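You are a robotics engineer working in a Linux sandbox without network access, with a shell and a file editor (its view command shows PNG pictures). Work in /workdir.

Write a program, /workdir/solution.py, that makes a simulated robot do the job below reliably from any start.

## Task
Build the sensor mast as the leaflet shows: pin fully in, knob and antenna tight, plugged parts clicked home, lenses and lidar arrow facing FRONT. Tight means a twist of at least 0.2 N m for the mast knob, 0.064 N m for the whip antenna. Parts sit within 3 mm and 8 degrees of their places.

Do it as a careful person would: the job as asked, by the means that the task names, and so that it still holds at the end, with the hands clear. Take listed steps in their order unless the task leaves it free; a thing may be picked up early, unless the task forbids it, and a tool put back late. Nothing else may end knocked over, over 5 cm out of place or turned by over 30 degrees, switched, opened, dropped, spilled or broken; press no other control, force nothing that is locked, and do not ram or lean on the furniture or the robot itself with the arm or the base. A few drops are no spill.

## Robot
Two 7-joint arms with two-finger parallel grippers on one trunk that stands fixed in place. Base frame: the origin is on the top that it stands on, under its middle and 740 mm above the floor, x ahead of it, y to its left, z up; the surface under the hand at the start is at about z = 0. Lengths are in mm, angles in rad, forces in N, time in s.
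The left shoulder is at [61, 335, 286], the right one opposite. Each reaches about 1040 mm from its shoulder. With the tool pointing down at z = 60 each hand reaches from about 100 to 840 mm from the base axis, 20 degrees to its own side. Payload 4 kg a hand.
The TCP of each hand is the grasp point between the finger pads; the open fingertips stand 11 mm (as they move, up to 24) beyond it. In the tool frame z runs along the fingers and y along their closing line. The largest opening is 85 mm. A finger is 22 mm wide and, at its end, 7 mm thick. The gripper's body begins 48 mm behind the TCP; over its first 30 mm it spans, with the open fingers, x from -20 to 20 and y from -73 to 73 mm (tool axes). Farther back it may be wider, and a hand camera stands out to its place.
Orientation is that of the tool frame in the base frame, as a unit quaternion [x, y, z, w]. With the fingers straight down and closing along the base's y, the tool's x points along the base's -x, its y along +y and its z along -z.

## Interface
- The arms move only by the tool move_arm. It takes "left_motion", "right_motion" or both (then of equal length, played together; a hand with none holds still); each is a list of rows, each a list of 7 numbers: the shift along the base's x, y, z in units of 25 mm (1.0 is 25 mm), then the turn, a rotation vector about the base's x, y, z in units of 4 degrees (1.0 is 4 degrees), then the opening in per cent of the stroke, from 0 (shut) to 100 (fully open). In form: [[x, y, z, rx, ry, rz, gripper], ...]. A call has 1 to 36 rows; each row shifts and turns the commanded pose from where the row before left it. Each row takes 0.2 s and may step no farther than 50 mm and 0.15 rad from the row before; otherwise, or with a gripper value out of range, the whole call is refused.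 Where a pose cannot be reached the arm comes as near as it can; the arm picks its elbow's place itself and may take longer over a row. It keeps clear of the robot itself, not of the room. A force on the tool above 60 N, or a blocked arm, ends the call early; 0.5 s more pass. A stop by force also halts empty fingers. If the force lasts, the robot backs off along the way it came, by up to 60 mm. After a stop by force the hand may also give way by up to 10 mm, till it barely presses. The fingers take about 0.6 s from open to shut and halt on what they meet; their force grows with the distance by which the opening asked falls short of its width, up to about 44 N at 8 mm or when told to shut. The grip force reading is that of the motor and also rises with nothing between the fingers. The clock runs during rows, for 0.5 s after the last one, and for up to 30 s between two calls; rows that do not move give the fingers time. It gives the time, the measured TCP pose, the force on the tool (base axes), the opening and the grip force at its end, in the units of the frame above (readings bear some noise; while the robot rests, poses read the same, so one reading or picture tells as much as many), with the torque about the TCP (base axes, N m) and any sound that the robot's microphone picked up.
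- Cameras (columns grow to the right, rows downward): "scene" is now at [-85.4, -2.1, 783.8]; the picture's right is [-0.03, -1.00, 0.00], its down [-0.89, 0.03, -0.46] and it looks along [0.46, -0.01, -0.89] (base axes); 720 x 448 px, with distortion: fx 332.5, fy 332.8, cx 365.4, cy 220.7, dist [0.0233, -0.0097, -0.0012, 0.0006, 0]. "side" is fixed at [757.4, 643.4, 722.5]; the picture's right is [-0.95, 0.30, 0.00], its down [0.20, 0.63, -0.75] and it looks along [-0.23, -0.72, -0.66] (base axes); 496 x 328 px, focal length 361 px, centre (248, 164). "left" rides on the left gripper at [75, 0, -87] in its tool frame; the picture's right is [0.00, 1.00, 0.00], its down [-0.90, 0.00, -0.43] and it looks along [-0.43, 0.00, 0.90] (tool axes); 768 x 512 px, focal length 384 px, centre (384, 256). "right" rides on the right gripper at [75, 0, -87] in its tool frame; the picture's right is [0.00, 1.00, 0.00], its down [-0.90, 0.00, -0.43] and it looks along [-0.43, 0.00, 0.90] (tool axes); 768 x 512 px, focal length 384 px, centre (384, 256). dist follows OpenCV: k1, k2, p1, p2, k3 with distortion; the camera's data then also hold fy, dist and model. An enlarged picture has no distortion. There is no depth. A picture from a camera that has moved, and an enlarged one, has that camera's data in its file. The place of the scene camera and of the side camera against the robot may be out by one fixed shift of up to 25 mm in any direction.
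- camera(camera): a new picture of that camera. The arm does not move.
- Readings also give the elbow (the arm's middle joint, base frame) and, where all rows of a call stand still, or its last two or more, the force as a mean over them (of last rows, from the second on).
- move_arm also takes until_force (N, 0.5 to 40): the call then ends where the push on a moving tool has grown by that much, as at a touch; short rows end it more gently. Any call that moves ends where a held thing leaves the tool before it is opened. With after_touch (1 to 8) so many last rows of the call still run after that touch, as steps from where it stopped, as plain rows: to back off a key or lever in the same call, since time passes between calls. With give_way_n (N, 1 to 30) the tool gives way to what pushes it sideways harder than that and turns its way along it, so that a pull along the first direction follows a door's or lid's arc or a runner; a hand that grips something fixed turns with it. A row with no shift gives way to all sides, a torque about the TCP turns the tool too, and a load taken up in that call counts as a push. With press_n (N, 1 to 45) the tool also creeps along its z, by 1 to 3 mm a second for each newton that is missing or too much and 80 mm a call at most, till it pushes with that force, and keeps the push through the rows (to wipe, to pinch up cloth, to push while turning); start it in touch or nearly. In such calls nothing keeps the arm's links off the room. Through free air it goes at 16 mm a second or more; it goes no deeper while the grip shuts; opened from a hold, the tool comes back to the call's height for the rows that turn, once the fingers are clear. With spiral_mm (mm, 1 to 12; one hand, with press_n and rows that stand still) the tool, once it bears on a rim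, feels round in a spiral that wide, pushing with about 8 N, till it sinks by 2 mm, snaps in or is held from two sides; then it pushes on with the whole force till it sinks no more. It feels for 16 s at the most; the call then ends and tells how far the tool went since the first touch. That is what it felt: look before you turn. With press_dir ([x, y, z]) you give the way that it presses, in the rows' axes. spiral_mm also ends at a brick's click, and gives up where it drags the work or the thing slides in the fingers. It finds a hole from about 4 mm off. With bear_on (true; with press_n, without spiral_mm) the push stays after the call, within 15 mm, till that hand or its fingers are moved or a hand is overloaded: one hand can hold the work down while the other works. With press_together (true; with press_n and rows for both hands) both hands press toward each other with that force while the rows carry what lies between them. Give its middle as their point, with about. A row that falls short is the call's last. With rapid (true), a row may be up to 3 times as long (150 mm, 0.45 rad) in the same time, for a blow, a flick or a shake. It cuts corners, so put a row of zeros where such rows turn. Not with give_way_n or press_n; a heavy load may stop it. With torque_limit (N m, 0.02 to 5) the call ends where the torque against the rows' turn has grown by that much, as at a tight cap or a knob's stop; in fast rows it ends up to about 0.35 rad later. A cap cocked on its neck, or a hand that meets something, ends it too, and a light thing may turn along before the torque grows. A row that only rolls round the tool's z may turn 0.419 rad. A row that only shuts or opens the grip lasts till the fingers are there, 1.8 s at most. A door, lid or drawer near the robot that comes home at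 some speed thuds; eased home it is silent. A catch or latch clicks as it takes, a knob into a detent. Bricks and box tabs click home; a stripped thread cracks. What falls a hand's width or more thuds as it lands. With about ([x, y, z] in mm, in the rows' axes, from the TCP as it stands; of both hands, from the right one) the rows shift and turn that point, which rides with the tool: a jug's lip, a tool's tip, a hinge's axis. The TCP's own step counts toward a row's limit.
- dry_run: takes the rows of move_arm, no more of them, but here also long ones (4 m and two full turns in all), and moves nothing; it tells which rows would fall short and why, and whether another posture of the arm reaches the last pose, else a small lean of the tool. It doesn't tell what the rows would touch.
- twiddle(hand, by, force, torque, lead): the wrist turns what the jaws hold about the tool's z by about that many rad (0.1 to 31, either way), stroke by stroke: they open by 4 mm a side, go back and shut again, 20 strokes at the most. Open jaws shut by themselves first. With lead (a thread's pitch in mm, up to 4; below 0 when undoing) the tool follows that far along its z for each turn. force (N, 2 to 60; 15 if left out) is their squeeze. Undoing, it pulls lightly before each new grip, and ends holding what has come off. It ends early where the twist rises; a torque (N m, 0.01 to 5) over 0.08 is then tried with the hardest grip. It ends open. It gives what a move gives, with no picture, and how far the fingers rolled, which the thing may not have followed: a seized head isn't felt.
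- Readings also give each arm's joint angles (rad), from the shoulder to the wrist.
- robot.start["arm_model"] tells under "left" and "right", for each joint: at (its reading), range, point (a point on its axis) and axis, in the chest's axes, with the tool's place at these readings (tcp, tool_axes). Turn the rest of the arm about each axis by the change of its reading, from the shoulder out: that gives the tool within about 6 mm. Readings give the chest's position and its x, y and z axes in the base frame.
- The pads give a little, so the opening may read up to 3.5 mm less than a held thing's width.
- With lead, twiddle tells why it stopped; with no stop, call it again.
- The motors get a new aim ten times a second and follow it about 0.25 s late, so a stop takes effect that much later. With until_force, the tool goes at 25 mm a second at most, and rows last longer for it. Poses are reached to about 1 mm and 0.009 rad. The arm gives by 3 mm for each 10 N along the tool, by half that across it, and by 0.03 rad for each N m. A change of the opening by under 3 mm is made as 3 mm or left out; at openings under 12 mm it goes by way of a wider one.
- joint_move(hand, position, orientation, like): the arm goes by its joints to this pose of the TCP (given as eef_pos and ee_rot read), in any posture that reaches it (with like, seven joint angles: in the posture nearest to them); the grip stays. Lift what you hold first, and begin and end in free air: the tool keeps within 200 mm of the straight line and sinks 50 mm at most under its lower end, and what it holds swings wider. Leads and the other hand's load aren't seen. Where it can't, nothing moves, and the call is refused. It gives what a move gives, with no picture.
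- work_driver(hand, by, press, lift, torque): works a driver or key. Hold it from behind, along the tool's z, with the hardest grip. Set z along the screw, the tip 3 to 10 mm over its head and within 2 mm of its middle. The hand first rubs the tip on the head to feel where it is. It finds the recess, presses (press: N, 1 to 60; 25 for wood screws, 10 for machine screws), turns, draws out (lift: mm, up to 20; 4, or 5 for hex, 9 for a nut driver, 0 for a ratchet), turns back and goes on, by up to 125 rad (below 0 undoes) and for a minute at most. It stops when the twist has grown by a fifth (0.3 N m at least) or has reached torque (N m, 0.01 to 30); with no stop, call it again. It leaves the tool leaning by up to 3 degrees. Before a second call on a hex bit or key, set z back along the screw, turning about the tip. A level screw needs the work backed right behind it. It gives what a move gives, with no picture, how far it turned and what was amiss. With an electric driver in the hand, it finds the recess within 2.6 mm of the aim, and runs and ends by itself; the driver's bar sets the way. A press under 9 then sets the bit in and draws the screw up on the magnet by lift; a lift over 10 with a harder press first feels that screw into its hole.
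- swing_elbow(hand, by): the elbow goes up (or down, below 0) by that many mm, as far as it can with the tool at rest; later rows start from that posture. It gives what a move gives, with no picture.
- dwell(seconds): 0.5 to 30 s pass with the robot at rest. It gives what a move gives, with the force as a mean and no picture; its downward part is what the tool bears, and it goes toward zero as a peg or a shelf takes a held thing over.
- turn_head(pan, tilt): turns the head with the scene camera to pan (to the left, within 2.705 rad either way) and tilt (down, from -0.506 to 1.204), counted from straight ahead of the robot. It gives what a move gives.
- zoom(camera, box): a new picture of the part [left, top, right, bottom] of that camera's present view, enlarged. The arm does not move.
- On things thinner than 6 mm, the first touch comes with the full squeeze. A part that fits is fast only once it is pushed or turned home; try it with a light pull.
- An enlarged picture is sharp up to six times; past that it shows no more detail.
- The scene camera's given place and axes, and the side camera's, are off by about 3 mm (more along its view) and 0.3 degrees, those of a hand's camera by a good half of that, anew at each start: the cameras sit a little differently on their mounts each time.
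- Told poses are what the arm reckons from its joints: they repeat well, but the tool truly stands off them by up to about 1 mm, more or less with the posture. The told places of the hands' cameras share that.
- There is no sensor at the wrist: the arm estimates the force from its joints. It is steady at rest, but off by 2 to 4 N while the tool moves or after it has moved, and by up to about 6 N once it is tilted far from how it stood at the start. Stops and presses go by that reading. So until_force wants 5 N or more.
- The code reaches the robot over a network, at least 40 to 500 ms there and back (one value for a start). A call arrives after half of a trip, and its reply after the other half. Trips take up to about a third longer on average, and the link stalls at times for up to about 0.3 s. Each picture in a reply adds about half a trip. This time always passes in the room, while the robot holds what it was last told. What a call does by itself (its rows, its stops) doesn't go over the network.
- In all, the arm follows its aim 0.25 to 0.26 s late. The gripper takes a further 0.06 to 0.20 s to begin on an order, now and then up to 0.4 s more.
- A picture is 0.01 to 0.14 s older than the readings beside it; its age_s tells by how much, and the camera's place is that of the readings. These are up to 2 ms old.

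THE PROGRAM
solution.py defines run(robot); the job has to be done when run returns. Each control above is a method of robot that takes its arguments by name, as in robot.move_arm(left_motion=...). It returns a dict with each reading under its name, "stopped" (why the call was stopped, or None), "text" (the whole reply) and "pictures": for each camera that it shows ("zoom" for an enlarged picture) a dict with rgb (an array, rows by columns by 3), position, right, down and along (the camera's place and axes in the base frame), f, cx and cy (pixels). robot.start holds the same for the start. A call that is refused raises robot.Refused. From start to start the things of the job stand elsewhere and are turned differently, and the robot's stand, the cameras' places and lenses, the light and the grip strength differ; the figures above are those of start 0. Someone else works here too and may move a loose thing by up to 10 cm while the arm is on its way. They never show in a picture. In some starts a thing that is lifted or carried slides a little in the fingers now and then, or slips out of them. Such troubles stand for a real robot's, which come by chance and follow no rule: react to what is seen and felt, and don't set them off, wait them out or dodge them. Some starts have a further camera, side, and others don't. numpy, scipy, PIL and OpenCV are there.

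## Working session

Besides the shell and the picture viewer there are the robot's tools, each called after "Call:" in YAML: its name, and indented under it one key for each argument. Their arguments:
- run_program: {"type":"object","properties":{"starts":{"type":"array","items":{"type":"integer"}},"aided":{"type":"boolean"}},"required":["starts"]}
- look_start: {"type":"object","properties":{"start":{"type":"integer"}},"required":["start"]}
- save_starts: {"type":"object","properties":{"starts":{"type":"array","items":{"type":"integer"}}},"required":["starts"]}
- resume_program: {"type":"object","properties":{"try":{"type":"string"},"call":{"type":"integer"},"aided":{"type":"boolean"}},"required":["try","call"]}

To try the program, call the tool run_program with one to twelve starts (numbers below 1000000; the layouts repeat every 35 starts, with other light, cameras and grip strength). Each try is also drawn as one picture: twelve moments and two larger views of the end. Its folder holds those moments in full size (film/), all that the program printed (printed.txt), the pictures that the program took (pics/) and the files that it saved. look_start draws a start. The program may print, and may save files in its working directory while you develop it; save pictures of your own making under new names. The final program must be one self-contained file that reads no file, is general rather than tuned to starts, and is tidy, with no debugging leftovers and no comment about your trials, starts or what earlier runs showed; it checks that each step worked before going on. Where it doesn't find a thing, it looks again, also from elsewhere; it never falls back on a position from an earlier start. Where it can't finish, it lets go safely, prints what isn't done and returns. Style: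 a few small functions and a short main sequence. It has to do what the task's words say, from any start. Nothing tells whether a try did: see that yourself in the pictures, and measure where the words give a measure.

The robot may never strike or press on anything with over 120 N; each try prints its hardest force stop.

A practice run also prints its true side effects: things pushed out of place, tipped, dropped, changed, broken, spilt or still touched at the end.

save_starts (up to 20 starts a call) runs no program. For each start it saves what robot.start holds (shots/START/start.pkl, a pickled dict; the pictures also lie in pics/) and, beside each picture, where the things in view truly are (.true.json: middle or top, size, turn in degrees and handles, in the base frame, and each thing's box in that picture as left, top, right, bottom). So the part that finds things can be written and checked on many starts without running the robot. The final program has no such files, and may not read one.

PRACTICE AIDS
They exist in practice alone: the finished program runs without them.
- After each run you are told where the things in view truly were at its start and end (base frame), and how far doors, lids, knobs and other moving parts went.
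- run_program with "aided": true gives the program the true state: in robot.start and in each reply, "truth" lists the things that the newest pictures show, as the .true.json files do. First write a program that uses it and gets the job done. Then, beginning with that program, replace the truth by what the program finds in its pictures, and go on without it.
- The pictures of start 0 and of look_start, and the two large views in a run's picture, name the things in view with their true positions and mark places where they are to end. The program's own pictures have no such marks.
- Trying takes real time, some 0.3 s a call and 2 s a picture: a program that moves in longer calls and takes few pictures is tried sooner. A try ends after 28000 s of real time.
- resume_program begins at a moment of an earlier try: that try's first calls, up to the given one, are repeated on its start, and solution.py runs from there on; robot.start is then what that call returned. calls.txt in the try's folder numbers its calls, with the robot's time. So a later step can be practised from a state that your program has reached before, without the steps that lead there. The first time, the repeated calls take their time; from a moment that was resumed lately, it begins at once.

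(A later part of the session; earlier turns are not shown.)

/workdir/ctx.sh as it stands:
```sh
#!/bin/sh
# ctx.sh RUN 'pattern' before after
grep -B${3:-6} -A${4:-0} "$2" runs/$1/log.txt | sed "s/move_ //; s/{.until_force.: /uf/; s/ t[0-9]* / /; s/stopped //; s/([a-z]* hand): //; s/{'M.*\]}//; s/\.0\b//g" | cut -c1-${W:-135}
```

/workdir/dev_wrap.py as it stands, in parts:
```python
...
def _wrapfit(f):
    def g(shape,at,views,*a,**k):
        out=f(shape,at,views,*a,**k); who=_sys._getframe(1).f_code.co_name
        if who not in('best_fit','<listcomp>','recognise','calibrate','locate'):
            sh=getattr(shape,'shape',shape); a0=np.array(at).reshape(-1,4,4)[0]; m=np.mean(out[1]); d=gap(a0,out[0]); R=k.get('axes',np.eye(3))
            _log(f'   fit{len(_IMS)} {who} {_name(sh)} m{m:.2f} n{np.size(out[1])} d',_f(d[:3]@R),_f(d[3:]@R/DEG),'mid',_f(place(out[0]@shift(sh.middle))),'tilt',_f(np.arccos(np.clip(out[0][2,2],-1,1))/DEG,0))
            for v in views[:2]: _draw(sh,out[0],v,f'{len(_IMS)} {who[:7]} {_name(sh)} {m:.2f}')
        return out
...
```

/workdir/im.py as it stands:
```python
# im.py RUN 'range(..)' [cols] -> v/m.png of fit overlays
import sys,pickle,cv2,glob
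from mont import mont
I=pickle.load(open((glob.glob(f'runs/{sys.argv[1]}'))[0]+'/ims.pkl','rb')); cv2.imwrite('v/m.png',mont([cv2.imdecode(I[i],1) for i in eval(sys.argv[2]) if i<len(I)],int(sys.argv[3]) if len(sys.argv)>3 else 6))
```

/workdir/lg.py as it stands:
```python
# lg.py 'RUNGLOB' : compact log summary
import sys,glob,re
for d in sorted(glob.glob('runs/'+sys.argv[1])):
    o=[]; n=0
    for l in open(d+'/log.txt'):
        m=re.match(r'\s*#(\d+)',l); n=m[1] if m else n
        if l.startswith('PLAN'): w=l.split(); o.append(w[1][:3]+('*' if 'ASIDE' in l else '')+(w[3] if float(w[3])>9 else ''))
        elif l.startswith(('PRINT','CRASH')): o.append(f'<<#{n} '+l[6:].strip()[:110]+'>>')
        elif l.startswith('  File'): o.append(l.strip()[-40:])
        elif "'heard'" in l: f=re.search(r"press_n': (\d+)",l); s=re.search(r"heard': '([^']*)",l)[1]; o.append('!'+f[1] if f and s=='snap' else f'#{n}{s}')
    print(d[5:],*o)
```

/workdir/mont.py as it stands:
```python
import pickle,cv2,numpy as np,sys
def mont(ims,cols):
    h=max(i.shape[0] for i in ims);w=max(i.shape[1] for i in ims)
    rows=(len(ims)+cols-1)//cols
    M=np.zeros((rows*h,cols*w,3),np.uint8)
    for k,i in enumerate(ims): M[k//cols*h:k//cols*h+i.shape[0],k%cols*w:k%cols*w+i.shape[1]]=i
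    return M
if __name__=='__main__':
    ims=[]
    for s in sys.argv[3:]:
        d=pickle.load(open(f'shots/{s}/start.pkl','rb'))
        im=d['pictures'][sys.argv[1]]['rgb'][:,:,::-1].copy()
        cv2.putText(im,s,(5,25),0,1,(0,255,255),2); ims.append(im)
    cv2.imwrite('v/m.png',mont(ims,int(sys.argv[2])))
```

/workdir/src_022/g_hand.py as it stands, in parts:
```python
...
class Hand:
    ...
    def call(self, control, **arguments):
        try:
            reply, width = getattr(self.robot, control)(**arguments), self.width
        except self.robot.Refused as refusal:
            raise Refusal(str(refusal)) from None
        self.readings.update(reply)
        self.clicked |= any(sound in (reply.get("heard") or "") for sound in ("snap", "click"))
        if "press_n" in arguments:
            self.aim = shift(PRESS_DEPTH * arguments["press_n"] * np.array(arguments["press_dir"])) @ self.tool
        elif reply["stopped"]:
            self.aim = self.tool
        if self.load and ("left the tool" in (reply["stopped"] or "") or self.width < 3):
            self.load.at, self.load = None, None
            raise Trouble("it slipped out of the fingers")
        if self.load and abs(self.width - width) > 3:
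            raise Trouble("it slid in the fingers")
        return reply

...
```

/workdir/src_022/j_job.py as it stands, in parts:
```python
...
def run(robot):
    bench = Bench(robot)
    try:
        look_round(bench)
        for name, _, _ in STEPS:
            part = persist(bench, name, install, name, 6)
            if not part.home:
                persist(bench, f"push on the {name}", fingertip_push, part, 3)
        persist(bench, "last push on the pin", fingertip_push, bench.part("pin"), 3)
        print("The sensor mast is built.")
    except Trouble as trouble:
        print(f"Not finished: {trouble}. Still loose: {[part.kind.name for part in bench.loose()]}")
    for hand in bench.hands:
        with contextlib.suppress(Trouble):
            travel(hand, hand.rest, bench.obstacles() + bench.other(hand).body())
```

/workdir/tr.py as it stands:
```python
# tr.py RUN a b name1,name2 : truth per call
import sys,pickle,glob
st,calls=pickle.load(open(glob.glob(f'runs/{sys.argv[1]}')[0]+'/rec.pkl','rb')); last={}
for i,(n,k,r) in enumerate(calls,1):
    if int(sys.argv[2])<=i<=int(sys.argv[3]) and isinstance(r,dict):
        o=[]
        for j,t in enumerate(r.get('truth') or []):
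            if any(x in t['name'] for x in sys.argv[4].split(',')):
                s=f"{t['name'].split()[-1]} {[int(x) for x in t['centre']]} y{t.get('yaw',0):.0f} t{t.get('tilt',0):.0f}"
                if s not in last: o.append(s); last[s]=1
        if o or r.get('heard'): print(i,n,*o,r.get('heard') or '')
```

Call:
run_program:
  starts: [50,51,52,53,54,56,57,58,59,60,61,63]
  aided: true

```text
start 50: the program ran to its end; ended at 1154 s after 452 calls; force stops 0; side effects: none; picture: runs/022_start50/film.png
truly, at the start (base frame, mm): square mast middle [635.0, 295.0, 66.0], turned -180.0 degrees; lock pin middle [380.0, 291.0, 28.0], turned 180.0 degrees; sensor deck middle [738.0, 117.0, 30.0], turned -180.0 degrees; mast lidar middle [325.0, 115.0, 38.0], turned -180.0 degrees; mast knob middle [621.0, 223.0, 23.0], turned -137.0 degrees; whip antenna middle [210.0, 205.0, 47.0], turned -180.0 degrees; mast camera middle [770.0, 251.0, 31.0], turned 146.0 degrees; mast camera middle [161.0, 323.0, 32.0], turned 83.0 degrees; head lamp middle [735.0, 223.0, 22.0], turned -148.0 degrees; head lamp middle [212.0, 318.0, 22.0], turned 177.0 degrees; position receiver middle [153.0, 148.0, 24.0], turned 124.0 degrees; status beacon middle [247.0, 85.0, 22.0], turned -43.0 degrees; mast leaflet middle [482.0, -87.0, 133.0], turned 178.0 degrees; mast foot middle [500.0, 195.0, 36.0], turned -180.0 degrees; mast kit board middle [500.0, 200.0, 15.0], turned -180.0 degrees
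truly, at the end (base frame, mm): square mast middle [500.0, 194.0, 81.0], turned -180.0 degrees; lock pin middle [500.0, 203.0, 42.0], turned -180.0 degrees; sensor deck middle [500.0, 181.0, 111.0], turned 179.0 degrees; mast lidar middle [500.0, 147.0, 131.0], turned 179.0 degrees; mast knob middle [500.0, 194.0, 138.0], turned -101.0 degrees; whip antenna middle [412.0, 142.0, 153.0], turned 136.0 degrees; mast camera middle [419.0, 229.0, 127.0], turned 179.0 degrees; mast camera middle [583.0, 227.0, 127.0], turned -180.0 degrees; head lamp middle [461.0, 227.0, 124.0], turned 178.0 degrees; head lamp middle [541.0, 225.0, 124.0], turned 180.0 degrees; position receiver middle [574.0, 152.0, 119.0], turned 89.0 degrees; status beacon middle [448.0, 165.0, 130.0], turned 123.0 degrees

start 51: the program ran to its end; ended at 1213 s after 464 calls; force stops 0; side effects: none; picture: runs/022_start51/film.png
truly, at the start (base frame, mm): square mast middle [635.0, 295.0, 66.0], turned -180.0 degrees; lock pin middle [380.0, 291.0, 28.0], turned -180.0 degrees; sensor deck middle [738.0, 117.0, 30.0], turned -180.0 degrees; mast lidar middle [325.0, 115.0, 38.0], turned -180.0 degrees; mast knob middle [635.0, 230.0, 23.0], turned -180.0 degrees; whip antenna middle [210.0, 205.0, 47.0], turned -180.0 degrees; mast camera middle [897.0, 277.0, 21.0], turned 16.0 degrees; mast camera middle [147.0, 257.0, 32.0], turned 144.0 degrees; head lamp middle [808.0, 261.0, 22.0], turned 68.0 degrees; head lamp middle [206.0, 144.0, 22.0], turned 140.0 degrees; position receiver middle [186.0, 75.0, 24.0], turned -3.0 degrees; status beacon middle [142.0, 172.0, 22.0], turned -66.0 degrees; mast leaflet middle [563.0, -101.0, 133.0], turned 175.0 degrees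; mast foot middle [500.0, 195.0, 36.0], turned -180.0 degrees; mast kit board middle [500.0, 200.0, 15.0], turned -180.0 degrees
truly, at the end (base frame, mm): square mast middle [500.0, 195.0, 81.0], turned -180.0 degrees; lock pin middle [500.0, 203.0, 42.0], turned 179.0 degrees; sensor deck middle [500.0, 181.0, 111.0], turned -180.0 degrees; mast lidar middle [500.0, 148.0, 131.0], turned -180.0 degrees; mast knob middle [500.0, 195.0, 138.0], turned 172.0 degrees; whip antenna middle [412.0, 141.0, 153.0], turned 178.0 degrees; mast camera middle [418.0, 228.0, 127.0], turned -180.0 degrees; mast camera middle [582.0, 229.0, 127.0], turned 180.0 degrees; head lamp middle [540.0, 227.0, 124.0], turned -180.0 degrees; head lamp middle [460.0, 226.0, 124.0], turned -179.0 degrees; position receiver middle [574.0, 153.0, 119.0], turned -1.0 degrees; status beacon middle [448.0, 165.0, 130.0], turned 148.0 degrees

start 52: the program ran to its end; ended at 1419 s after 510 calls; force stops 0; side effects: none; picture: runs/022_start52/film.png
truly, at the start (base frame, mm): square mast middle [695.0, -335.0, 66.0], turned 90.0 degrees; lock pin middle [691.0, -80.0, 28.0], turned 90.0 degrees; sensor deck middle [517.0, -438.0, 30.0], turned 90.0 degrees; mast lidar middle [512.0, -69.0, 36.0], turned 56.0 degrees; mast knob middle [630.0, -335.0, 23.0], turned 90.0 degrees; whip antenna middle [605.0, 90.0, 47.0], turned 90.0 degrees; mast camera middle [659.0, -502.0, 32.0], turned 0.0 degrees; mast camera middle [734.0, 119.0, 32.0], turned -99.0 degrees; head lamp middle [759.0, -438.0, 22.0], turned -37.0 degrees; head lamp middle [560.0, 144.0, 22.0], turned -42.0 degrees; position receiver middle [659.0, 175.0, 14.0], turned 27.0 degrees; status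 beacon middle [704.0, -42.0, 22.0], turned 90.0 degrees; mast leaflet middle [291.0, -260.0, 133.0], turned 84.0 degrees; mast foot middle [595.0, -200.0, 36.0], turned 90.0 degrees; mast kit board middle [600.0, -200.0, 15.0], turned 90.0 degrees
truly, at the end (base frame, mm): square mast middle [595.0, -200.0, 81.0], turned 90.0 degrees; lock pin middle [603.0, -200.0, 42.0], turned 91.0 degrees; sensor deck middle [581.0, -200.0, 111.0], turned 89.0 degrees; mast lidar middle [548.0, -200.0, 131.0], turned 89.0 degrees; mast knob middle [595.0, -200.0, 138.0], turned 96.0 degrees; whip antenna middle [542.0, -112.0, 153.0], turned 61.0 degrees; mast camera middle [629.0, -119.0, 127.0], turned 90.0 degrees; mast camera middle [628.0, -283.0, 127.0], turned 88.0 degrees; head lamp middle [626.0, -241.0, 124.0], turned 89.0 degrees; head lamp middle [627.0, -161.0, 124.0], turned 89.0 degrees; position receiver middle [552.0, -274.0, 119.0], turned -1.0 degrees; status beacon middle [566.0, -148.0, 130.0], turned 78.0 degrees; duster middle [456.0, -689.0, 17.0], its own corners [[428.0, -722.0, 1.0], [393.0, -599.0, 4.0], [422.0, -599.0, 1.0], [561.0, -733.0, 2.0]], 33% lying open

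start 53: the program ran to its end; ended at 1497 s after 518 calls; force stops 0; side effects: none; picture: runs/022_start53/film.png
truly, at the start (base frame, mm): square mast middle [635.0, 295.0, 66.0], turned -180.0 degrees; lock pin middle [380.0, 291.0, 28.0], turned -180.0 degrees; sensor deck middle [738.0, 117.0, 30.0], turned -180.0 degrees; mast lidar middle [325.0, 115.0, 38.0], turned -180.0 degrees; mast knob middle [631.0, 244.0, 23.0], turned -52.0 degrees; whip antenna middle [210.0, 205.0, 47.0], turned -180.0 degrees; mast camera middle [876.0, 282.0, 21.0], turned -78.0 degrees; mast camera middle [168.0, 212.0, 32.0], turned 6.0 degrees; head lamp middle [788.0, 324.0, 22.0], turned -23.0 degrees; head lamp middle [303.0, 385.0, 13.0], turned 107.0 degrees; position receiver middle [102.0, 170.0, 13.0], turned -19.0 degrees; status beacon middle [200.0, -43.0, 11.0], turned -68.0 degrees; mast leaflet middle [531.0, -101.0, 133.0], turned 173.0 degrees; mast foot middle [500.0, 195.0, 36.0], turned -180.0 degrees; mast kit board middle [500.0, 200.0, 15.0], turned -180.0 degrees
truly, at the end (base frame, mm): square mast middle [500.0, 195.0, 81.0], turned 180.0 degrees; lock pin middle [500.0, 203.0, 42.0], turned 179.0 degrees; sensor deck middle [500.0, 181.0, 111.0], turned 180.0 degrees; mast lidar middle [499.0, 148.0, 131.0], turned 180.0 degrees; mast knob middle [500.0, 195.0, 138.0], turned -72.0 degrees; whip antenna middle [412.0, 142.0, 153.0], turned 164.0 degrees; mast camera middle [582.0, 228.0, 127.0], turned 180.0 degrees; mast camera middle [418.0, 229.0, 127.0], turned 180.0 degrees; head lamp middle [540.0, 226.0, 124.0], turned 179.0 degrees; head lamp middle [460.0, 227.0, 124.0], turned 179.0 degrees; position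 receiver middle [574.0, 153.0, 119.0], turned -90.0 degrees; status beacon middle [448.0, 166.0, 130.0], turned -175.0 degrees

start 54: the program ran to its end; ended at 1502 s after 549 calls; force stops 0; side effects: none; picture: runs/022_start54/film.png
truly, at the start (base frame, mm): square mast middle [658.0, -28.0, 66.0], turned 135.0 degrees; lock pin middle [474.0, 149.0, 28.0], turned 135.0 degrees; sensor deck middle [605.0, -227.0, 30.0], turned 135.0 degrees; mast lidar middle [354.0, 51.0, 35.0], turned -88.0 degrees; mast knob middle [631.0, -67.0, 23.0], turned -81.0 degrees; whip antenna middle [293.0, 209.0, 47.0], turned 135.0 degrees; mast camera middle [805.0, -232.0, 21.0], turned 124.0 degrees; mast camera middle [359.0, 315.0, 32.0], turned -104.0 degrees; head lamp middle [711.0, -136.0, 22.0], turned 36.0 degrees; head lamp middle [473.0, 217.0, 22.0], turned 85.0 degrees; position receiver middle [128.0, 165.0, 14.0], turned -99.0 degrees; status beacon middle [418.0, 197.0, 22.0], turned 115.0 degrees; mast leaflet middle [315.0, -262.0, 133.0], turned 135.0 degrees; mast foot middle [491.0, -4.0, 36.0], turned 135.0 degrees; mast kit board middle [495.0, 0.0, 15.0], turned 135.0 degrees
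truly, at the end (base frame, mm): square mast middle [491.0, -4.0, 81.0], turned 135.0 degrees; lock pin middle [497.0, 2.0, 42.0], turned 135.0 degrees; sensor deck middle [481.0, -14.0, 111.0], turned 135.0 degrees; mast lidar middle [458.0, -37.0, 131.0], turned 135.0 degrees; mast knob middle [491.0, -4.0, 138.0], turned -96.0 degrees; whip antenna middle [391.0, 20.0, 153.0], turned 125.0 degrees; mast camera middle [573.0, -38.0, 127.0], turned 135.0 degrees; mast camera middle [457.0, 78.0, 127.0], turned 134.0 degrees; head lamp middle [485.0, 47.0, 124.0], turned 134.0 degrees; head lamp middle [542.0, -10.0, 124.0], turned 135.0 degrees; position receiver middle [514.0, -86.0, 119.0], turned 135.0 degrees; status beacon middle [433.0, 12.0, 130.0], turned -44.0 degrees

start 56: the program ran to its end; ended at 1917 s after 879 calls; force stops 0; side effects: none; picture: runs/022_start56/film.png
truly, at the start (base frame, mm): square mast middle [695.0, -335.0, 66.0], turned 90.0 degrees; lock pin middle [690.0, -80.0, 28.0], turned 90.0 degrees; sensor deck middle [517.0, -438.0, 30.0], turned 90.0 degrees; mast lidar middle [543.0, -30.0, 35.0], turned -98.0 degrees; mast knob middle [649.0, -337.0, 23.0], turned -13.0 degrees; whip antenna middle [605.0, 90.0, 47.0], turned 90.0 degrees; mast camera middle [704.0, -555.0, 32.0], turned 154.0 degrees; mast camera middle [593.0, 159.0, 32.0], turned 88.0 degrees; head lamp middle [608.0, -516.0, 22.0], turned 88.0 degrees; head lamp middle [490.0, 40.0, 22.0], turned 144.0 degrees; position receiver middle [699.0, 203.0, 13.0], turned 170.0 degrees; status beacon middle [560.0, 67.0, 22.0], turned -163.0 degrees; mast foot middle [595.0, -200.0, 36.0], turned 90.0 degrees; mast kit board middle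 [600.0, -200.0, 15.0], turned 90.0 degrees; mast leaflet middle [291.0, -212.0, 133.0], turned 83.0 degrees; duster middle [456.0, -689.0, 17.0], its own corners [[428.0, -722.0, 1.0], [393.0, -599.0, 4.0], [422.0, -599.0, 1.0], [561.0, -733.0, 2.0]], 33% lying open
truly, at the end (base frame, mm): square mast middle [595.0, -200.0, 81.0], turned 90.0 degrees; lock pin middle [605.0, -200.0, 42.0], turned 88.0 degrees; sensor deck middle [580.0, -200.0, 111.0], turned 90.0 degrees; mast lidar middle [547.0, -200.0, 131.0], turned 90.0 degrees; mast knob middle [594.0, -200.0, 138.0], turned -24.0 degrees; whip antenna middle [540.0, -112.0, 152.0], turned 91.0 degrees; mast camera middle [704.0, -555.0, 32.0], turned 154.0 degrees; mast camera middle [628.0, -118.0, 128.0], turned 90.0 degrees; head lamp middle [626.0, -240.0, 125.0], turned 90.0 degrees; head lamp middle [626.0, -160.0, 125.0], turned 90.0 degrees; position receiver middle [552.0, -274.0, 119.0], turned -91.0 degrees; status beacon middle [564.0, -148.0, 130.0], turned 73.0 degrees; duster middle [456.0, -689.0, 17.0], its own corners [[428.0, -722.0, 1.0], [393.0, -599.0, 4.0], [422.0, -599.0, 1.0], [561.0, -733.0, 2.0]], 33% lying open

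start 57: the program ran to its end; ended at 1194 s after 461 calls; force stops 0; side effects: none; picture: runs/022_start57/film.png
truly, at the start (base frame, mm): square mast middle [658.0, -28.0, 66.0], turned 135.0 degrees; lock pin middle [474.0, 149.0, 28.0], turned 135.0 degrees; sensor deck middle [605.0, -227.0, 30.0], turned 135.0 degrees; mast lidar middle [336.0, 38.0, 37.0], turned 119.0 degrees; mast knob middle [636.0, -78.0, 23.0], turned 13.0 degrees; whip antenna middle [294.0, 209.0, 47.0], turned 135.0 degrees; mast camera middle [808.0, -248.0, 21.0], turned 28.0 degrees; mast camera middle [191.0, 129.0, 33.0], turned -134.0 degrees; head lamp middle [702.0, -117.0, 22.0], turned -144.0 degrees; head lamp middle [251.0, 224.0, 22.0], turned 156.0 degrees; position receiver middle [296.0, 116.0, 24.0], turned 160.0 degrees; status beacon middle [338.0, 227.0, 22.0], turned 91.0 degrees; mast leaflet middle [288.0, -222.0, 133.0], turned 142.0 degrees; mast foot middle [491.0, -4.0, 36.0], turned 135.0 degrees; mast kit board middle [495.0, 0.0, 15.0], turned 135.0 degrees
truly, at the end (base frame, mm): square mast middle [490.0, 0.0, 81.0], turned 138.0 degrees; lock pin middle [495.0, 6.0, 42.0], turned 137.0 degrees; sensor deck middle [481.0, -10.0, 111.0], turned 138.0 degrees; mast lidar middle [459.0, -35.0, 131.0], turned 138.0 degrees; mast knob middle [490.0, 0.0, 138.0], turned 21.0 degrees; whip antenna middle [389.0, 20.0, 153.0], turned 109.0 degrees; mast camera middle [574.0, -31.0, 127.0], turned 137.0 degrees; mast camera middle [453.0, 80.0, 127.0], turned 138.0 degrees; head lamp middle [541.0, -4.0, 124.0], turned 137.0 degrees; head lamp middle [482.0, 50.0, 124.0], turned 137.0 degrees; position receiver middle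 [517.0, -81.0, 119.0], turned 138.0 degrees; status beacon middle [432.0, 13.0, 130.0], turned 54.0 degrees

start 58: the program ran to its end; ended at 1099 s after 405 calls; force stops 0; side effects: none; picture: runs/022_start58/film.png
truly, at the start (base frame, mm): square mast middle [658.0, 42.0, 66.0], turned 135.0 degrees; lock pin middle [474.0, 219.0, 28.0], turned 135.0 degrees; sensor deck middle [605.0, -156.0, 30.0], turned 135.0 degrees; mast lidar middle [311.0, 134.0, 38.0], turned 135.0 degrees; mast knob middle [638.0, -6.0, 23.0], turned -127.0 degrees; whip antenna middle [294.0, 279.0, 47.0], turned 135.0 degrees; mast camera middle [806.0, -169.0, 21.0], turned 48.0 degrees; mast camera middle [195.0, 154.0, 32.0], turned -108.0 degrees; head lamp middle [686.0, -69.0, 22.0], turned 20.0 degrees; head lamp middle [479.0, 309.0, 22.0], turned 51.0 degrees; position receiver middle [254.0, 365.0, 14.0], turned -164.0 degrees; status beacon middle [301.0, 410.0, 16.0], turned 169.0 degrees; mast leaflet middle [281.0, -150.0, 133.0], turned 133.0 degrees; mast foot middle [491.0, 67.0, 36.0], turned 135.0 degrees; mast kit board middle [495.0, 71.0, 15.0], turned 135.0 degrees
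truly, at the end (base frame, mm): square mast middle [492.0, 67.0, 81.0], turned 135.0 degrees; lock pin middle [497.0, 72.0, 42.0], turned 135.0 degrees; sensor deck middle [482.0, 57.0, 111.0], turned 135.0 degrees; mast lidar middle [458.0, 33.0, 131.0], turned 135.0 degrees; mast knob middle [492.0, 67.0, 138.0], turned -129.0 degrees; whip antenna middle [391.0, 90.0, 153.0], turned 137.0 degrees; mast camera middle [457.0, 148.0, 127.0], turned 136.0 degrees; mast camera middle [573.0, 33.0, 127.0], turned 135.0 degrees; head lamp middle [485.0, 117.0, 124.0], turned 135.0 degrees; head lamp middle [542.0, 61.0, 124.0], turned 136.0 degrees; position receiver middle [515.0, -15.0, 119.0], turned 136.0 degrees; status beacon middle [434.0, 82.0, 130.0], turned 70.0 degrees

start 59: the program ran to its end; ended at 1367 s after 464 calls; force stops 0; side effects: mast post is still touched; picture: runs/022_start59/film.png
truly, at the start (base frame, mm): square mast middle [595.0, -135.0, 66.0], turned 90.0 degrees; lock pin middle [591.0, 120.0, 28.0], turned 90.0 degrees; sensor deck middle [417.0, -238.0, 30.0], turned 90.0 degrees; mast lidar middle [391.0, 198.0, 36.0], turned -116.0 degrees; mast knob middle [530.0, -135.0, 23.0], turned 90.0 degrees; whip antenna middle [505.0, 290.0, 47.0], turned 90.0 degrees; mast camera middle [524.0, -382.0, 21.0], turned 155.0 degrees; mast camera middle [634.0, 253.0, 26.0], turned 144.0 degrees; head lamp middle [547.0, -275.0, 22.0], turned -138.0 degrees; head lamp middle [315.0, 294.0, 18.0], turned -176.0 degrees; position receiver middle [437.0, 383.0, 14.0], turned -54.0 degrees; status beacon middle [550.0, 253.0, 22.0], turned 176.0 degrees; mast foot middle [495.0, 0.0, 36.0], turned 90.0 degrees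; mast kit board middle [500.0, 0.0, 15.0], turned 90.0 degrees; mast leaflet middle [183.0, 25.0, 133.0], turned 97.0 degrees
truly, at the end (base frame, mm): square mast middle [364.0, -560.0, 361.0], turned -46.0 degrees; lock pin middle [590.0, 119.0, 27.0], turned 88.0 degrees; sensor deck middle [417.0, -238.0, 30.0], turned 90.0 degrees; mast lidar middle [391.0, 198.0, 36.0], turned -116.0 degrees; mast knob middle [530.0, -135.0, 23.0], turned 90.0 degrees; whip antenna middle [505.0, 290.0, 47.0], turned 90.0 degrees; mast camera middle [524.0, -382.0, 21.0], turned 155.0 degrees; mast camera middle [634.0, 253.0, 26.0], turned 144.0 degrees; head lamp middle [547.0, -275.0, 22.0], turned -139.0 degrees; head lamp middle [315.0, 294.0, 18.0], turned -176.0 degrees; position receiver middle [437.0, 383.0, 14.0], turned -54.0 degrees; status beacon middle [550.0, 253.0, 22.0], turned 176.0 degrees; duster middle [356.0, -489.0, 17.0], its own corners [[328.0, -522.0, 1.0], [293.0, -399.0, 4.0], [322.0, -399.0, 1.0], [461.0, -533.0, 2.0]], 33% lying open

start 60: the program ran to its end; ended at 1266 s after 488 calls; force stops 0; side effects: none; picture: runs/022_start60/film.png
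truly, at the start (base frame, mm): square mast middle [695.0, -335.0, 66.0], turned 90.0 degrees; lock pin middle [691.0, -80.0, 28.0], turned 90.0 degrees; sensor deck middle [517.0, -438.0, 30.0], turned 90.0 degrees; mast lidar middle [515.0, -25.0, 38.0], turned 90.0 degrees; mast knob middle [613.0, -351.0, 23.0], turned -31.0 degrees; whip antenna middle [605.0, 90.0, 47.0], turned 90.0 degrees; mast camera middle [635.0, -441.0, 32.0], turned -62.0 degrees; mast camera middle [658.0, -1.0, 34.0], turned -73.0 degrees; head lamp middle [619.0, -522.0, 22.0], turned -97.0 degrees; head lamp middle [568.0, 200.0, 11.0], turned -153.0 degrees; position receiver middle [758.0, 12.0, 24.0], turned -156.0 degrees; status beacon middle [511.0, 189.0, 11.0], turned 108.0 degrees; mast leaflet middle [293.0, -246.0, 133.0], turned 100.0 degrees; mast foot middle [595.0, -200.0, 36.0], turned 90.0 degrees; mast kit board middle [600.0, -200.0, 15.0], turned 90.0 degrees
truly, at the end (base frame, mm): square mast middle [595.0, -200.0, 81.0], turned 90.0 degrees; lock pin middle [603.0, -200.0, 42.0], turned 90.0 degrees; sensor deck middle [581.0, -200.0, 111.0], turned 90.0 degrees; mast lidar middle [548.0, -201.0, 131.0], turned 90.0 degrees; mast knob middle [595.0, -200.0, 138.0], turned -42.0 degrees; whip antenna middle [541.0, -112.0, 153.0], turned 105.0 degrees; mast camera middle [629.0, -282.0, 127.0], turned 90.0 degrees; mast camera middle [628.0, -118.0, 127.0], turned 90.0 degrees; head lamp middle [626.0, -160.0, 124.0], turned 90.0 degrees; head lamp middle [627.0, -240.0, 124.0], turned 90.0 degrees; position receiver middle [553.0, -274.0, 119.0], turned 179.0 degrees; status beacon middle [565.0, -148.0, 130.0], turned -173.0 degrees; duster middle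 [456.0, -689.0, 17.0], its own corners [[428.0, -722.0, 1.0], [393.0, -599.0, 4.0], [422.0, -599.0, 1.0], [561.0, -733.0, 2.0]], 33% lying open

start 61: the program ran to its end; ended at 1233 s after 416 calls; force stops 0; side effects: none; picture: runs/022_start61/film.png
truly, at the start (base frame, mm): square mast middle [658.0, -28.0, 66.0], turned 135.0 degrees; lock pin middle [474.0, 149.0, 28.0], turned 135.0 degrees; sensor deck middle [605.0, -227.0, 30.0], turned 135.0 degrees; mast lidar middle [316.0, 85.0, 38.0], turned 47.0 degrees; mast knob middle [627.0, -70.0, 23.0], turned -60.0 degrees; whip antenna middle [293.0, 209.0, 47.0], turned 135.0 degrees; mast camera middle [753.0, -196.0, 32.0], turned -8.0 degrees; mast camera middle [324.0, 333.0, 32.0], turned -99.0 degrees; head lamp middle [798.0, -231.0, 11.0], turned 2.0 degrees; head lamp middle [377.0, 200.0, 22.0], turned -40.0 degrees; position receiver middle [196.0, 74.0, 24.0], turned 153.0 degrees; status beacon middle [190.0, 186.0, 22.0], turned -44.0 degrees; mast leaflet middle [269.0, -224.0, 133.0], turned 137.0 degrees; mast foot middle [491.0, -4.0, 36.0], turned 135.0 degrees; mast kit board middle [495.0, 0.0, 15.0], turned 135.0 degrees
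truly, at the end (base frame, mm): square mast middle [491.0, -4.0, 81.0], turned 135.0 degrees; lock pin middle [498.0, 2.0, 42.0], turned 134.0 degrees; sensor deck middle [481.0, -15.0, 111.0], turned 134.0 degrees; mast lidar middle [456.0, -38.0, 130.0], turned 134.0 degrees; mast knob middle [490.0, -5.0, 138.0], turned -78.0 degrees; whip antenna middle [390.0, 20.0, 152.0], turned 102.0 degrees; mast camera middle [753.0, -196.0, 32.0], turned -8.0 degrees; mast camera middle [324.0, 333.0, 32.0], turned -99.0 degrees; head lamp middle [810.0, -217.0, 11.0], turned 1.0 degrees; head lamp middle [485.0, 46.0, 125.0], turned 134.0 degrees; position receiver middle [512.0, -87.0, 119.0], turned 135.0 degrees; status beacon middle [433.0, 11.0, 130.0], turned 109.0 degrees

start 63: the program ran to its end; ended at 1293 s after 515 calls; force stops 0; side effects: none; picture: runs/022_start63/film.png
truly, at the start (base frame, mm): square mast middle [658.0, -28.0, 66.0], turned 135.0 degrees; lock pin middle [474.0, 149.0, 28.0], turned 135.0 degrees; sensor deck middle [605.0, -227.0, 30.0], turned 135.0 degrees; mast lidar middle [311.0, 64.0, 38.0], turned 135.0 degrees; mast knob middle [612.0, -74.0, 23.0], turned 135.0 degrees; whip antenna middle [293.0, 209.0, 47.0], turned 135.0 degrees; mast camera middle [881.0, -151.0, 21.0], turned 171.0 degrees; mast camera middle [166.0, 174.0, 32.0], turned -26.0 degrees; head lamp middle [697.0, -195.0, 22.0], turned -138.0 degrees; head lamp middle [371.0, 98.0, 22.0], turned 6.0 degrees; position receiver middle [284.0, 363.0, 13.0], turned 98.0 degrees; status beacon middle [385.0, 176.0, 22.0], turned -96.0 degrees; mast leaflet middle [238.0, -165.0, 133.0], turned 138.0 degrees; mast foot middle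 [491.0, -4.0, 36.0], turned 135.0 degrees; mast kit board middle [495.0, 0.0, 15.0], turned 135.0 degrees
truly, at the end (base frame, mm): square mast middle [492.0, -4.0, 81.0], turned 135.0 degrees; lock pin middle [497.0, 2.0, 42.0], turned 135.0 degrees; sensor deck middle [482.0, -13.0, 111.0], turned 135.0 degrees; mast lidar middle [458.0, -37.0, 131.0], turned 135.0 degrees; mast knob middle [492.0, -4.0, 138.0], turned 140.0 degrees; whip antenna middle [391.0, 20.0, 153.0], turned 133.0 degrees; mast camera middle [457.0, 78.0, 127.0], turned 135.0 degrees; mast camera middle [573.0, -38.0, 127.0], turned 135.0 degrees; head lamp middle [542.0, -9.0, 124.0], turned 135.0 degrees; head lamp middle [486.0, 47.0, 124.0], turned 135.0 degrees; position receiver middle [514.0, -86.0, 119.0], turned 45.0 degrees; status beacon middle [434.0, 12.0, 130.0], turned 80.0 degrees
```

```bash
cd /workdir; python3 lg.py '022_*' | sed 's/The sensor mast is built./OK/; s/it slipped out of the fingers/slip/g; s/ ![0-9]*//g; s/022_start//'
```

```text
50 mas pin dec kno* kno ant lid bea rec lam lam* lam cam* cam cam* cam <<#450 OK>>
51 mas pin dec kno ant lid beainf <<#181 beacon: there is no room to grip it>> bea*9.4 bea rec lam lam*10.3 lam cam cam <<#461 OK>>
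52 mas pin <<#63 pin: slip>> pin dec #107thud <<#107 deck: slip>> dec kno ant lid bea11.1 rec lam lam*18.8 <<#345 lamp: it slid in the fingers>> lam*12.2 lam*9.4 lam cam cam <<#509 OK>>
53 mas pin dec <<#79 deck: it no longer lies where it was>> dec kno ant lid bea rec lam* lam lam* lam* lam cam cam* cam <<#515 OK>>
54 mas pin dec kno ant lid bea <<#187 beacon: it no longer lies where it was>> bea rec <<#257 receiver: slip>> rec*11.5 <<#284 receiver: it does not sit in the fingers as it should>> rec*11.1 rec lam* lam lam* lam cam cam <<#546 OK>>
56 mas pin dec kno ant lid bea rec #224thud <<#224 receiver: slip>> rec lam lam* lam cam <<#473 camera: it is not to be found>> <<#524 camera: no hand can look there>> <<#612 camera: it is not to be found>> <<#700 camera: it is not to be found>> <<#788 camera: it is not to be found>> <<#876 camera: it is not to be found>> <<#876 Not finished: gave up on the camera. Still loose: ['camera']>>
57 mas pin dec kno ant lid bea <<#212 beacon: it does not enter its seat>> bea rec lam lam*10.1 lam cam cam <<#458 OK>>
58 mas pin dec <<#77 deck: it no longer lies where it was>> dec kno ant lid bea rec lam lam* lam cam cam <<#403 OK>>
59 mas <<#35 mast: slip>> masinf <<#78 mast: there is no room to grip it>> <<#185 mast: it is not to be found>> <<#277 mast: it is not to be found>> <<#369 mast: it is not to be found>> <<#461 mast: it is not to be found>> <<#461 Not finished: gave up on the mast. Still loose: ['deck', 'pin', 'knob', 'beacon', 'receiver', 'lamp', 'lamp', >>
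60 mas pin dec kno ant lid bea rec lam* lam <<#275 lamp: it no longer lies where it was>> lam lam cam cam* cam* cam <<#486 OK>>
61 mas pin dec kno ant lid bea rec lam*14.4 <<#254 lamp: the fingers did not close on it as planned>> lam laminf <<#309 lamp: there is no room to grip it>> lam*25.2 <<#329 lamp: the fingers did not close on it as planned>> lam*16.4 <<#350 lamp: the fingers did not close on it as planned>> lam*23.6 <<#372 lamp: the fingers did not close on it as planned>> lam*18.4 <<#392 lamp: the fingers did not close on it as planned>> lam*19.8 <<#413 lamp: the fingers did not close on it as planned>> <<#415 Not finished: gave up on the lamp. Still loose: ['camera', 'camera', 'lamp']>>
63 mas pin dec kno ant lid bea <<#198 beacon: the deck is not where it was>> bea rec lam <<#308 lamp: it no longer lies where it was>> lam* lam lam* lam cam cam <<#512 OK>>
```

```bash
cd /workdir && ./ctx.sh 022_start59 "PRINT mast: it slipped" 7 3; python3 tr.py 022_start59 30 40 square; echo; grep "PLAN lamp\|inspect lamp\|pick lamp" runs/022_start61/log.txt | cut -c1-120 | sed -n '1,3p;7,11p'; ./ctx.sh 022_start61 "did not close" 2 | head -12; echo; grep "STOCK\|inspect camera" runs/022_start56/log.txt | sed 's/beacon.*lamp//; s/ d .*mid//' | cut -c1-110 | head -12
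```

```text
  #29 r [0 0 0]  p [554.5 -109.2 223] F [-2 -1 -0] w 32.8  
  #30 r joint   p [596 -147.5 143.2] F [-0 -0 0] w 33.3  
   fit180 pick mast m0.70 n213 d [0.1 0.2 -0] [-0.3 -0 -0] mid [595.8 -135.1 65] tilt [0]
  #32 r [0 4.3 -19.7]  p [595.6 -143.4 124.5] F [-0 -0 0] w 33.3  
  #33 r [-0 5.9 -34.5] uf14} p [595.4 -136.9 89.1] F [-0 -0 1] w 32.8  
  #34 r [0 0 0]  p [595.6 -137.3 89.2] F [-0 -0 1] w 24.8  
  #35 r [0 0 45] uf20} p [595.3 -137.4 127.8] F [-0 1 -1] w 7.7 in row 8 the held thing left the tool 
PRINT mast: it slipped out of the fingers
  #36 r joint   p [493.9 -213.1 407.6] F [-2 -1 -1] w 7.7  
  #38 r joint   p [485.7 -345.4 423.5] F [-1 -1 -1] w 7.7  
  #40 r joint   p [379.6 -570.4 430] F [1 0 -1] w 7.7  
30 joint_move mast [595, -135, 66] y90 t0 
35 move_arm mast [595, -135, 71] y90 t0 
36 joint_move mast [493, -190, 356] y53 t23 
37 camera mast [493, -190, 356] y52 t23 
38 joint_move mast [499, -337, 369] y30 t15 
40 joint_move mast [373, -566, 374] y-30 t10 

   fit824 inspect lamp m0.76 n1 d [4.5 -0.1 -8.9] [-5.3 13.2 -2.2] mid [797.9 -231.1 10.8] tilt [90]
PLAN lamp cost 14.4 right ASIDE w 35.5 tilts 10 10 tip [5 1 10] cpu 15.1
   fit826 pick lamp m0.79 n221 d [-0.3 0.5 0.0] [-0.0 0.1 0.0] mid [797.5 -230.6 10.8] tilt [90]
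   fit988 inspect lamp m0.76 n1 d [-2.2 -1.5 -0.2] [-0.0 9.4 4.9] mid [798.5 -228.5 10.4] tilt [90]
PLAN lamp cost inf cpu 13.5
   fit1062 inspect lamp m0.78 n1 d [-1.4 -0.3 1.7] [0.9 9.7 4.9] mid [799.2 -227.6 11.3] tilt [90]
PLAN lamp cost 25.2 right ASIDE w 35.5 tilts 10 10 tip [5 1 10] cpu 13.8
   fit1064 pick lamp m0.78 n222 d [-0.1 -0.4 -0.0] [-0.0 0.1 -0.0] mid [799.1 -227.9 11.3] tilt [90]
  #253 r [6.2 -0.3 -34.4] uf14} p [790.2 -230.3 38.7] F [-2 -2 2] w 43.7  
  #254 r [0 0 0]  p [790.8 -231.2 40.2] F [-1 -2 2] w 28.1  
PRINT lamp: the fingers did not close on it as planned
--
  #328 r [6.1 -0.2 -34.5] uf14} p [791.4 -227.2 39.1] F [-1 -1 1] w 43.7  
  #329 r [0 0 0]  p [792 -229.5 40] F [-0 -3 1] w 28.1  
PRINT lamp: the fingers did not close on it as planned
--
  #349 r [6.2 -0.2 -34.4] uf14} p [793.6 -225 38.8] F [-2 -2 1] w 43.9  
  #350 r [0 0 0]  p [794.2 -226.6 40.1] F [-1 -3 2] w 28.1  
PRINT lamp: the fingers did not close on it as planned
--

STOCK 4 deck[518 -438 30] pin[692 -81 27] knob[651 -338 21] [490 40 18] lidar[544 -30 33] camera[594 159 29] c
STOCK 4 lamp[489 39 21] lamp[610 -512 44] camera[593 161 36] camera[706 -557 34] receiver[543 -3 22]
   fit1149 inspect camera m0.71 n1 [592.4 159.0 31.7] tilt [0]
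   fit1230 inspect camera m0.15 n1 [702.3 -564.2 35.8] tilt [146]
STOCK 4 camera NONE
STOCK 10 camera[385 374 119]
   fit1324 inspect camera m0.25 n1 [334.9 418.7 153.8] tilt [133]
STOCK 4 camera NONE
STOCK 10 camera NONE
STOCK 4 camera NONE
STOCK 10 camera[355 -15 34]
   fit1480 inspect camera m0.32 n1 [362.9 -28.0 17.5] tilt [6]
```

```bash
cd /workdir && python3 im.py 022_start56 '[1230,1231]' 2; cp v/m.png v/a.png; python3 im.py 022_start61 '[824,825,826]' 3; python3 -c "
import cv2,numpy as np; cv2.imwrite('v/m.png',np.hstack([cv2.imread('v/a.png'),cv2.imread('v/m.png')]))"; sed -i "s/'<listcomp>',/'<listcomp>','<genexpr>',/" dev_wrap.py; for d in runs/022_*; do sed -i '/<genexpr>/d' $d/log.txt; done; ./ctx.sh 022_start56 "fit1230" 5; ./ctx.sh 022_start63 "deck is not where" 4;  ./ctx.sh 022_start57 "does not enter" 24 | grep -v "n[0-9][0-9][0-9] .*beacon"; ./ctx.sh 022_start52 "it slid in" 6
```

```text
  #392 r [-0.5 0 23]  p [617.9 -118.6 190.9] F [-2 -0 0] w 0  
  #393 r joint   p [652.4 -307.4 190.4] F [-1 0 0] w 0  
  #394 r joint   p [688.5 -495.7 162.3] F [0 -2 -1] w 0  
  #396 r joint   p [675.2 -593.7 169.8] F [-1 -1 -1] w 0  
   fit1228 settle camera m0.15 n506 d [0.2 -0.1 0.3] [-0 -0 0.8] mid [702.3 -564.2 35.8] tilt [146]
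   fit1230 inspect camera m0.15 n1 d [-2.8 -8.3 1.9] [10.8 14.1 -137.5] mid [702.3 -564.2 35.8] tilt [146]
  #196 l joint   p [410.4 97.7 259.6] F [3 0 -3] w 22  
  #197 l joint   p [435.9 27.4 259.2] F [2 -3 -2] w 22  
  #198 l joint   p [435.4 28.2 169.1] F [4 -3 -0] w 22  
   fit816 sight_host deck m0.37 n282 d [-0.4 -0.8 0.9] [0.2 -0.5 0.6] mid [479.6 -15 111.4] tilt [1]
PRINT beacon: the deck is not where it was
  #193 l joint   p [433 25.4 176.1] F [1 0 0] w 21.6  
   fit658 sight_host deck m0.76 n240 d [-0.3 -0.1 -0.9] [0.1 -0.2 -0.2] mid [482.1 -14.7 109.8] tilt [1]
   fit659 sight_load beacon m0.74 n209 d [-0.1 -1 0.2] [-0.7 0 -0] mid [433.1 9.3 159.6] tilt [1]
   fit695 sight_load beacon m0.70 n1 d [2.8 -0.1 1.9] [0.1 2.4 0.2] mid [433.3 8 157.5] tilt [2]
  #196 l [-0.1 0.5 -18.7]  p [433.6 26 158.1] F [1 2 2] w 21.6  
  #197 l [0.2 0.2 -14] uf9} p [433.5 26.9 150.5] F [2 2 3] w 21.6 in row 5 touch 
  #198 l [-0.4 -0.3 24.4]  p [432.6 25.9 175] F [1 2 1] w 21.6  
   fit696 sight_host deck m0.78 n241 d [0.1 -0.2 0.5] [0 -0.1 0] mid [482.1 -14.9 110.3] tilt [1]
   fit697 sight_load beacon m0.77 n210 d [-0 -0.1 -0] [-0.2 0.1 -0] mid [432.7 9.9 158.3] tilt [1]
   fit733 sight_load beacon m0.78 n1 d [0.1 -0 1] [-0.1 -0.4 0.5] mid [432.7 9.7 157.3] tilt [1]
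  #201 l [0.7 0.1 -16.6]  p [434.2 26 158.1] F [1 2 2] w 21.6  
  #202 l [0.2 0.2 -14] uf9} p [432.9 26.6 150.6] F [2 2 1] w 21.6 in row 5 touch 
  #203 l [0 0 0] {'press_n': 10, 'press_dir': '[-0 -0 -1]', 'spiral_mm': 4} p [432.6 28.4 149.5] F [-3 6 10] w 21.6  
  #204 l [0 0 7]  p [433.8 27.5 152.3] F [2 1 0] w 21.6  
  #205 l [-0.4 -0.4 25.6]  p [433.3 27.6 178.6] F [2 2 1] w 21.6  
   fit734 sight_host deck m0.77 n243 d [0.1 -0.1 -0.4] [0 -0.1 -0.1] mid [482.2 -15 109.9] tilt [1]
   fit735 sight_load beacon m0.76 n210 d [-0 -0 -0] [-0 0.1 -0] mid [433.3 11.3 162.1] tilt [1]
   fit771 sight_load beacon m0.78 n1 d [0.1 -0 1.6] [-0 -0.8 0.3] mid [433.4 11 160.5] tilt [1]
  #208 l [0 -1.6 -20.7]  p [433.7 25 157.4] F [3 2 2] w 21.6  
  #209 l [0.3 0.2 -14] uf9} p [433.8 25.8 155.8] F [2 2 0] w 21.6 in row 4 touch 
  #210 l [0 0 0] {'press_n': 10, 'press_dir': '[-0 -0 -1]', 'spiral_mm': 4} p [429.5 28.5 149.1] F [16 2 6] w 21.3  
  #211 l [0 0 7]  p [427.3 28.8 152.2] F [14 3 -2] w 21.6  
    TRUTH lock pin [498 9 42] 138 91
  #212 l [-0.5 -0.4 25.5]  p [417.2 24.4 177.8] F [2 2 1] w 21.6  
PRINT beacon: it does not enter its seat
  #340 r [8.4 10 -15.1]  p [734.6 -466.1 67.5] F [-2 0 -1] w 43.6  
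  #341 r [14.7 16.7 -27] uf14} p [749.3 -449.1 40.4] F [-2 -2 -0] w 43.6  
  #342 r [0 0 0]  p [749.5 -449.3 40.5] F [-2 -2 -0] w 35.3  
  #343 r [0 0 45] uf20} p [749.4 -449.6 85.8] F [-2 -0 -2] w 35.3  
  #344 r joint   p [678 -433.2 125.9] F [-0 -1 -0] w 35.3  
  #345 r joint   p [606.2 -415.9 81.1] F [-1 -1 -0] w 29.2  
PRINT lamp: it slid in the fingers
```

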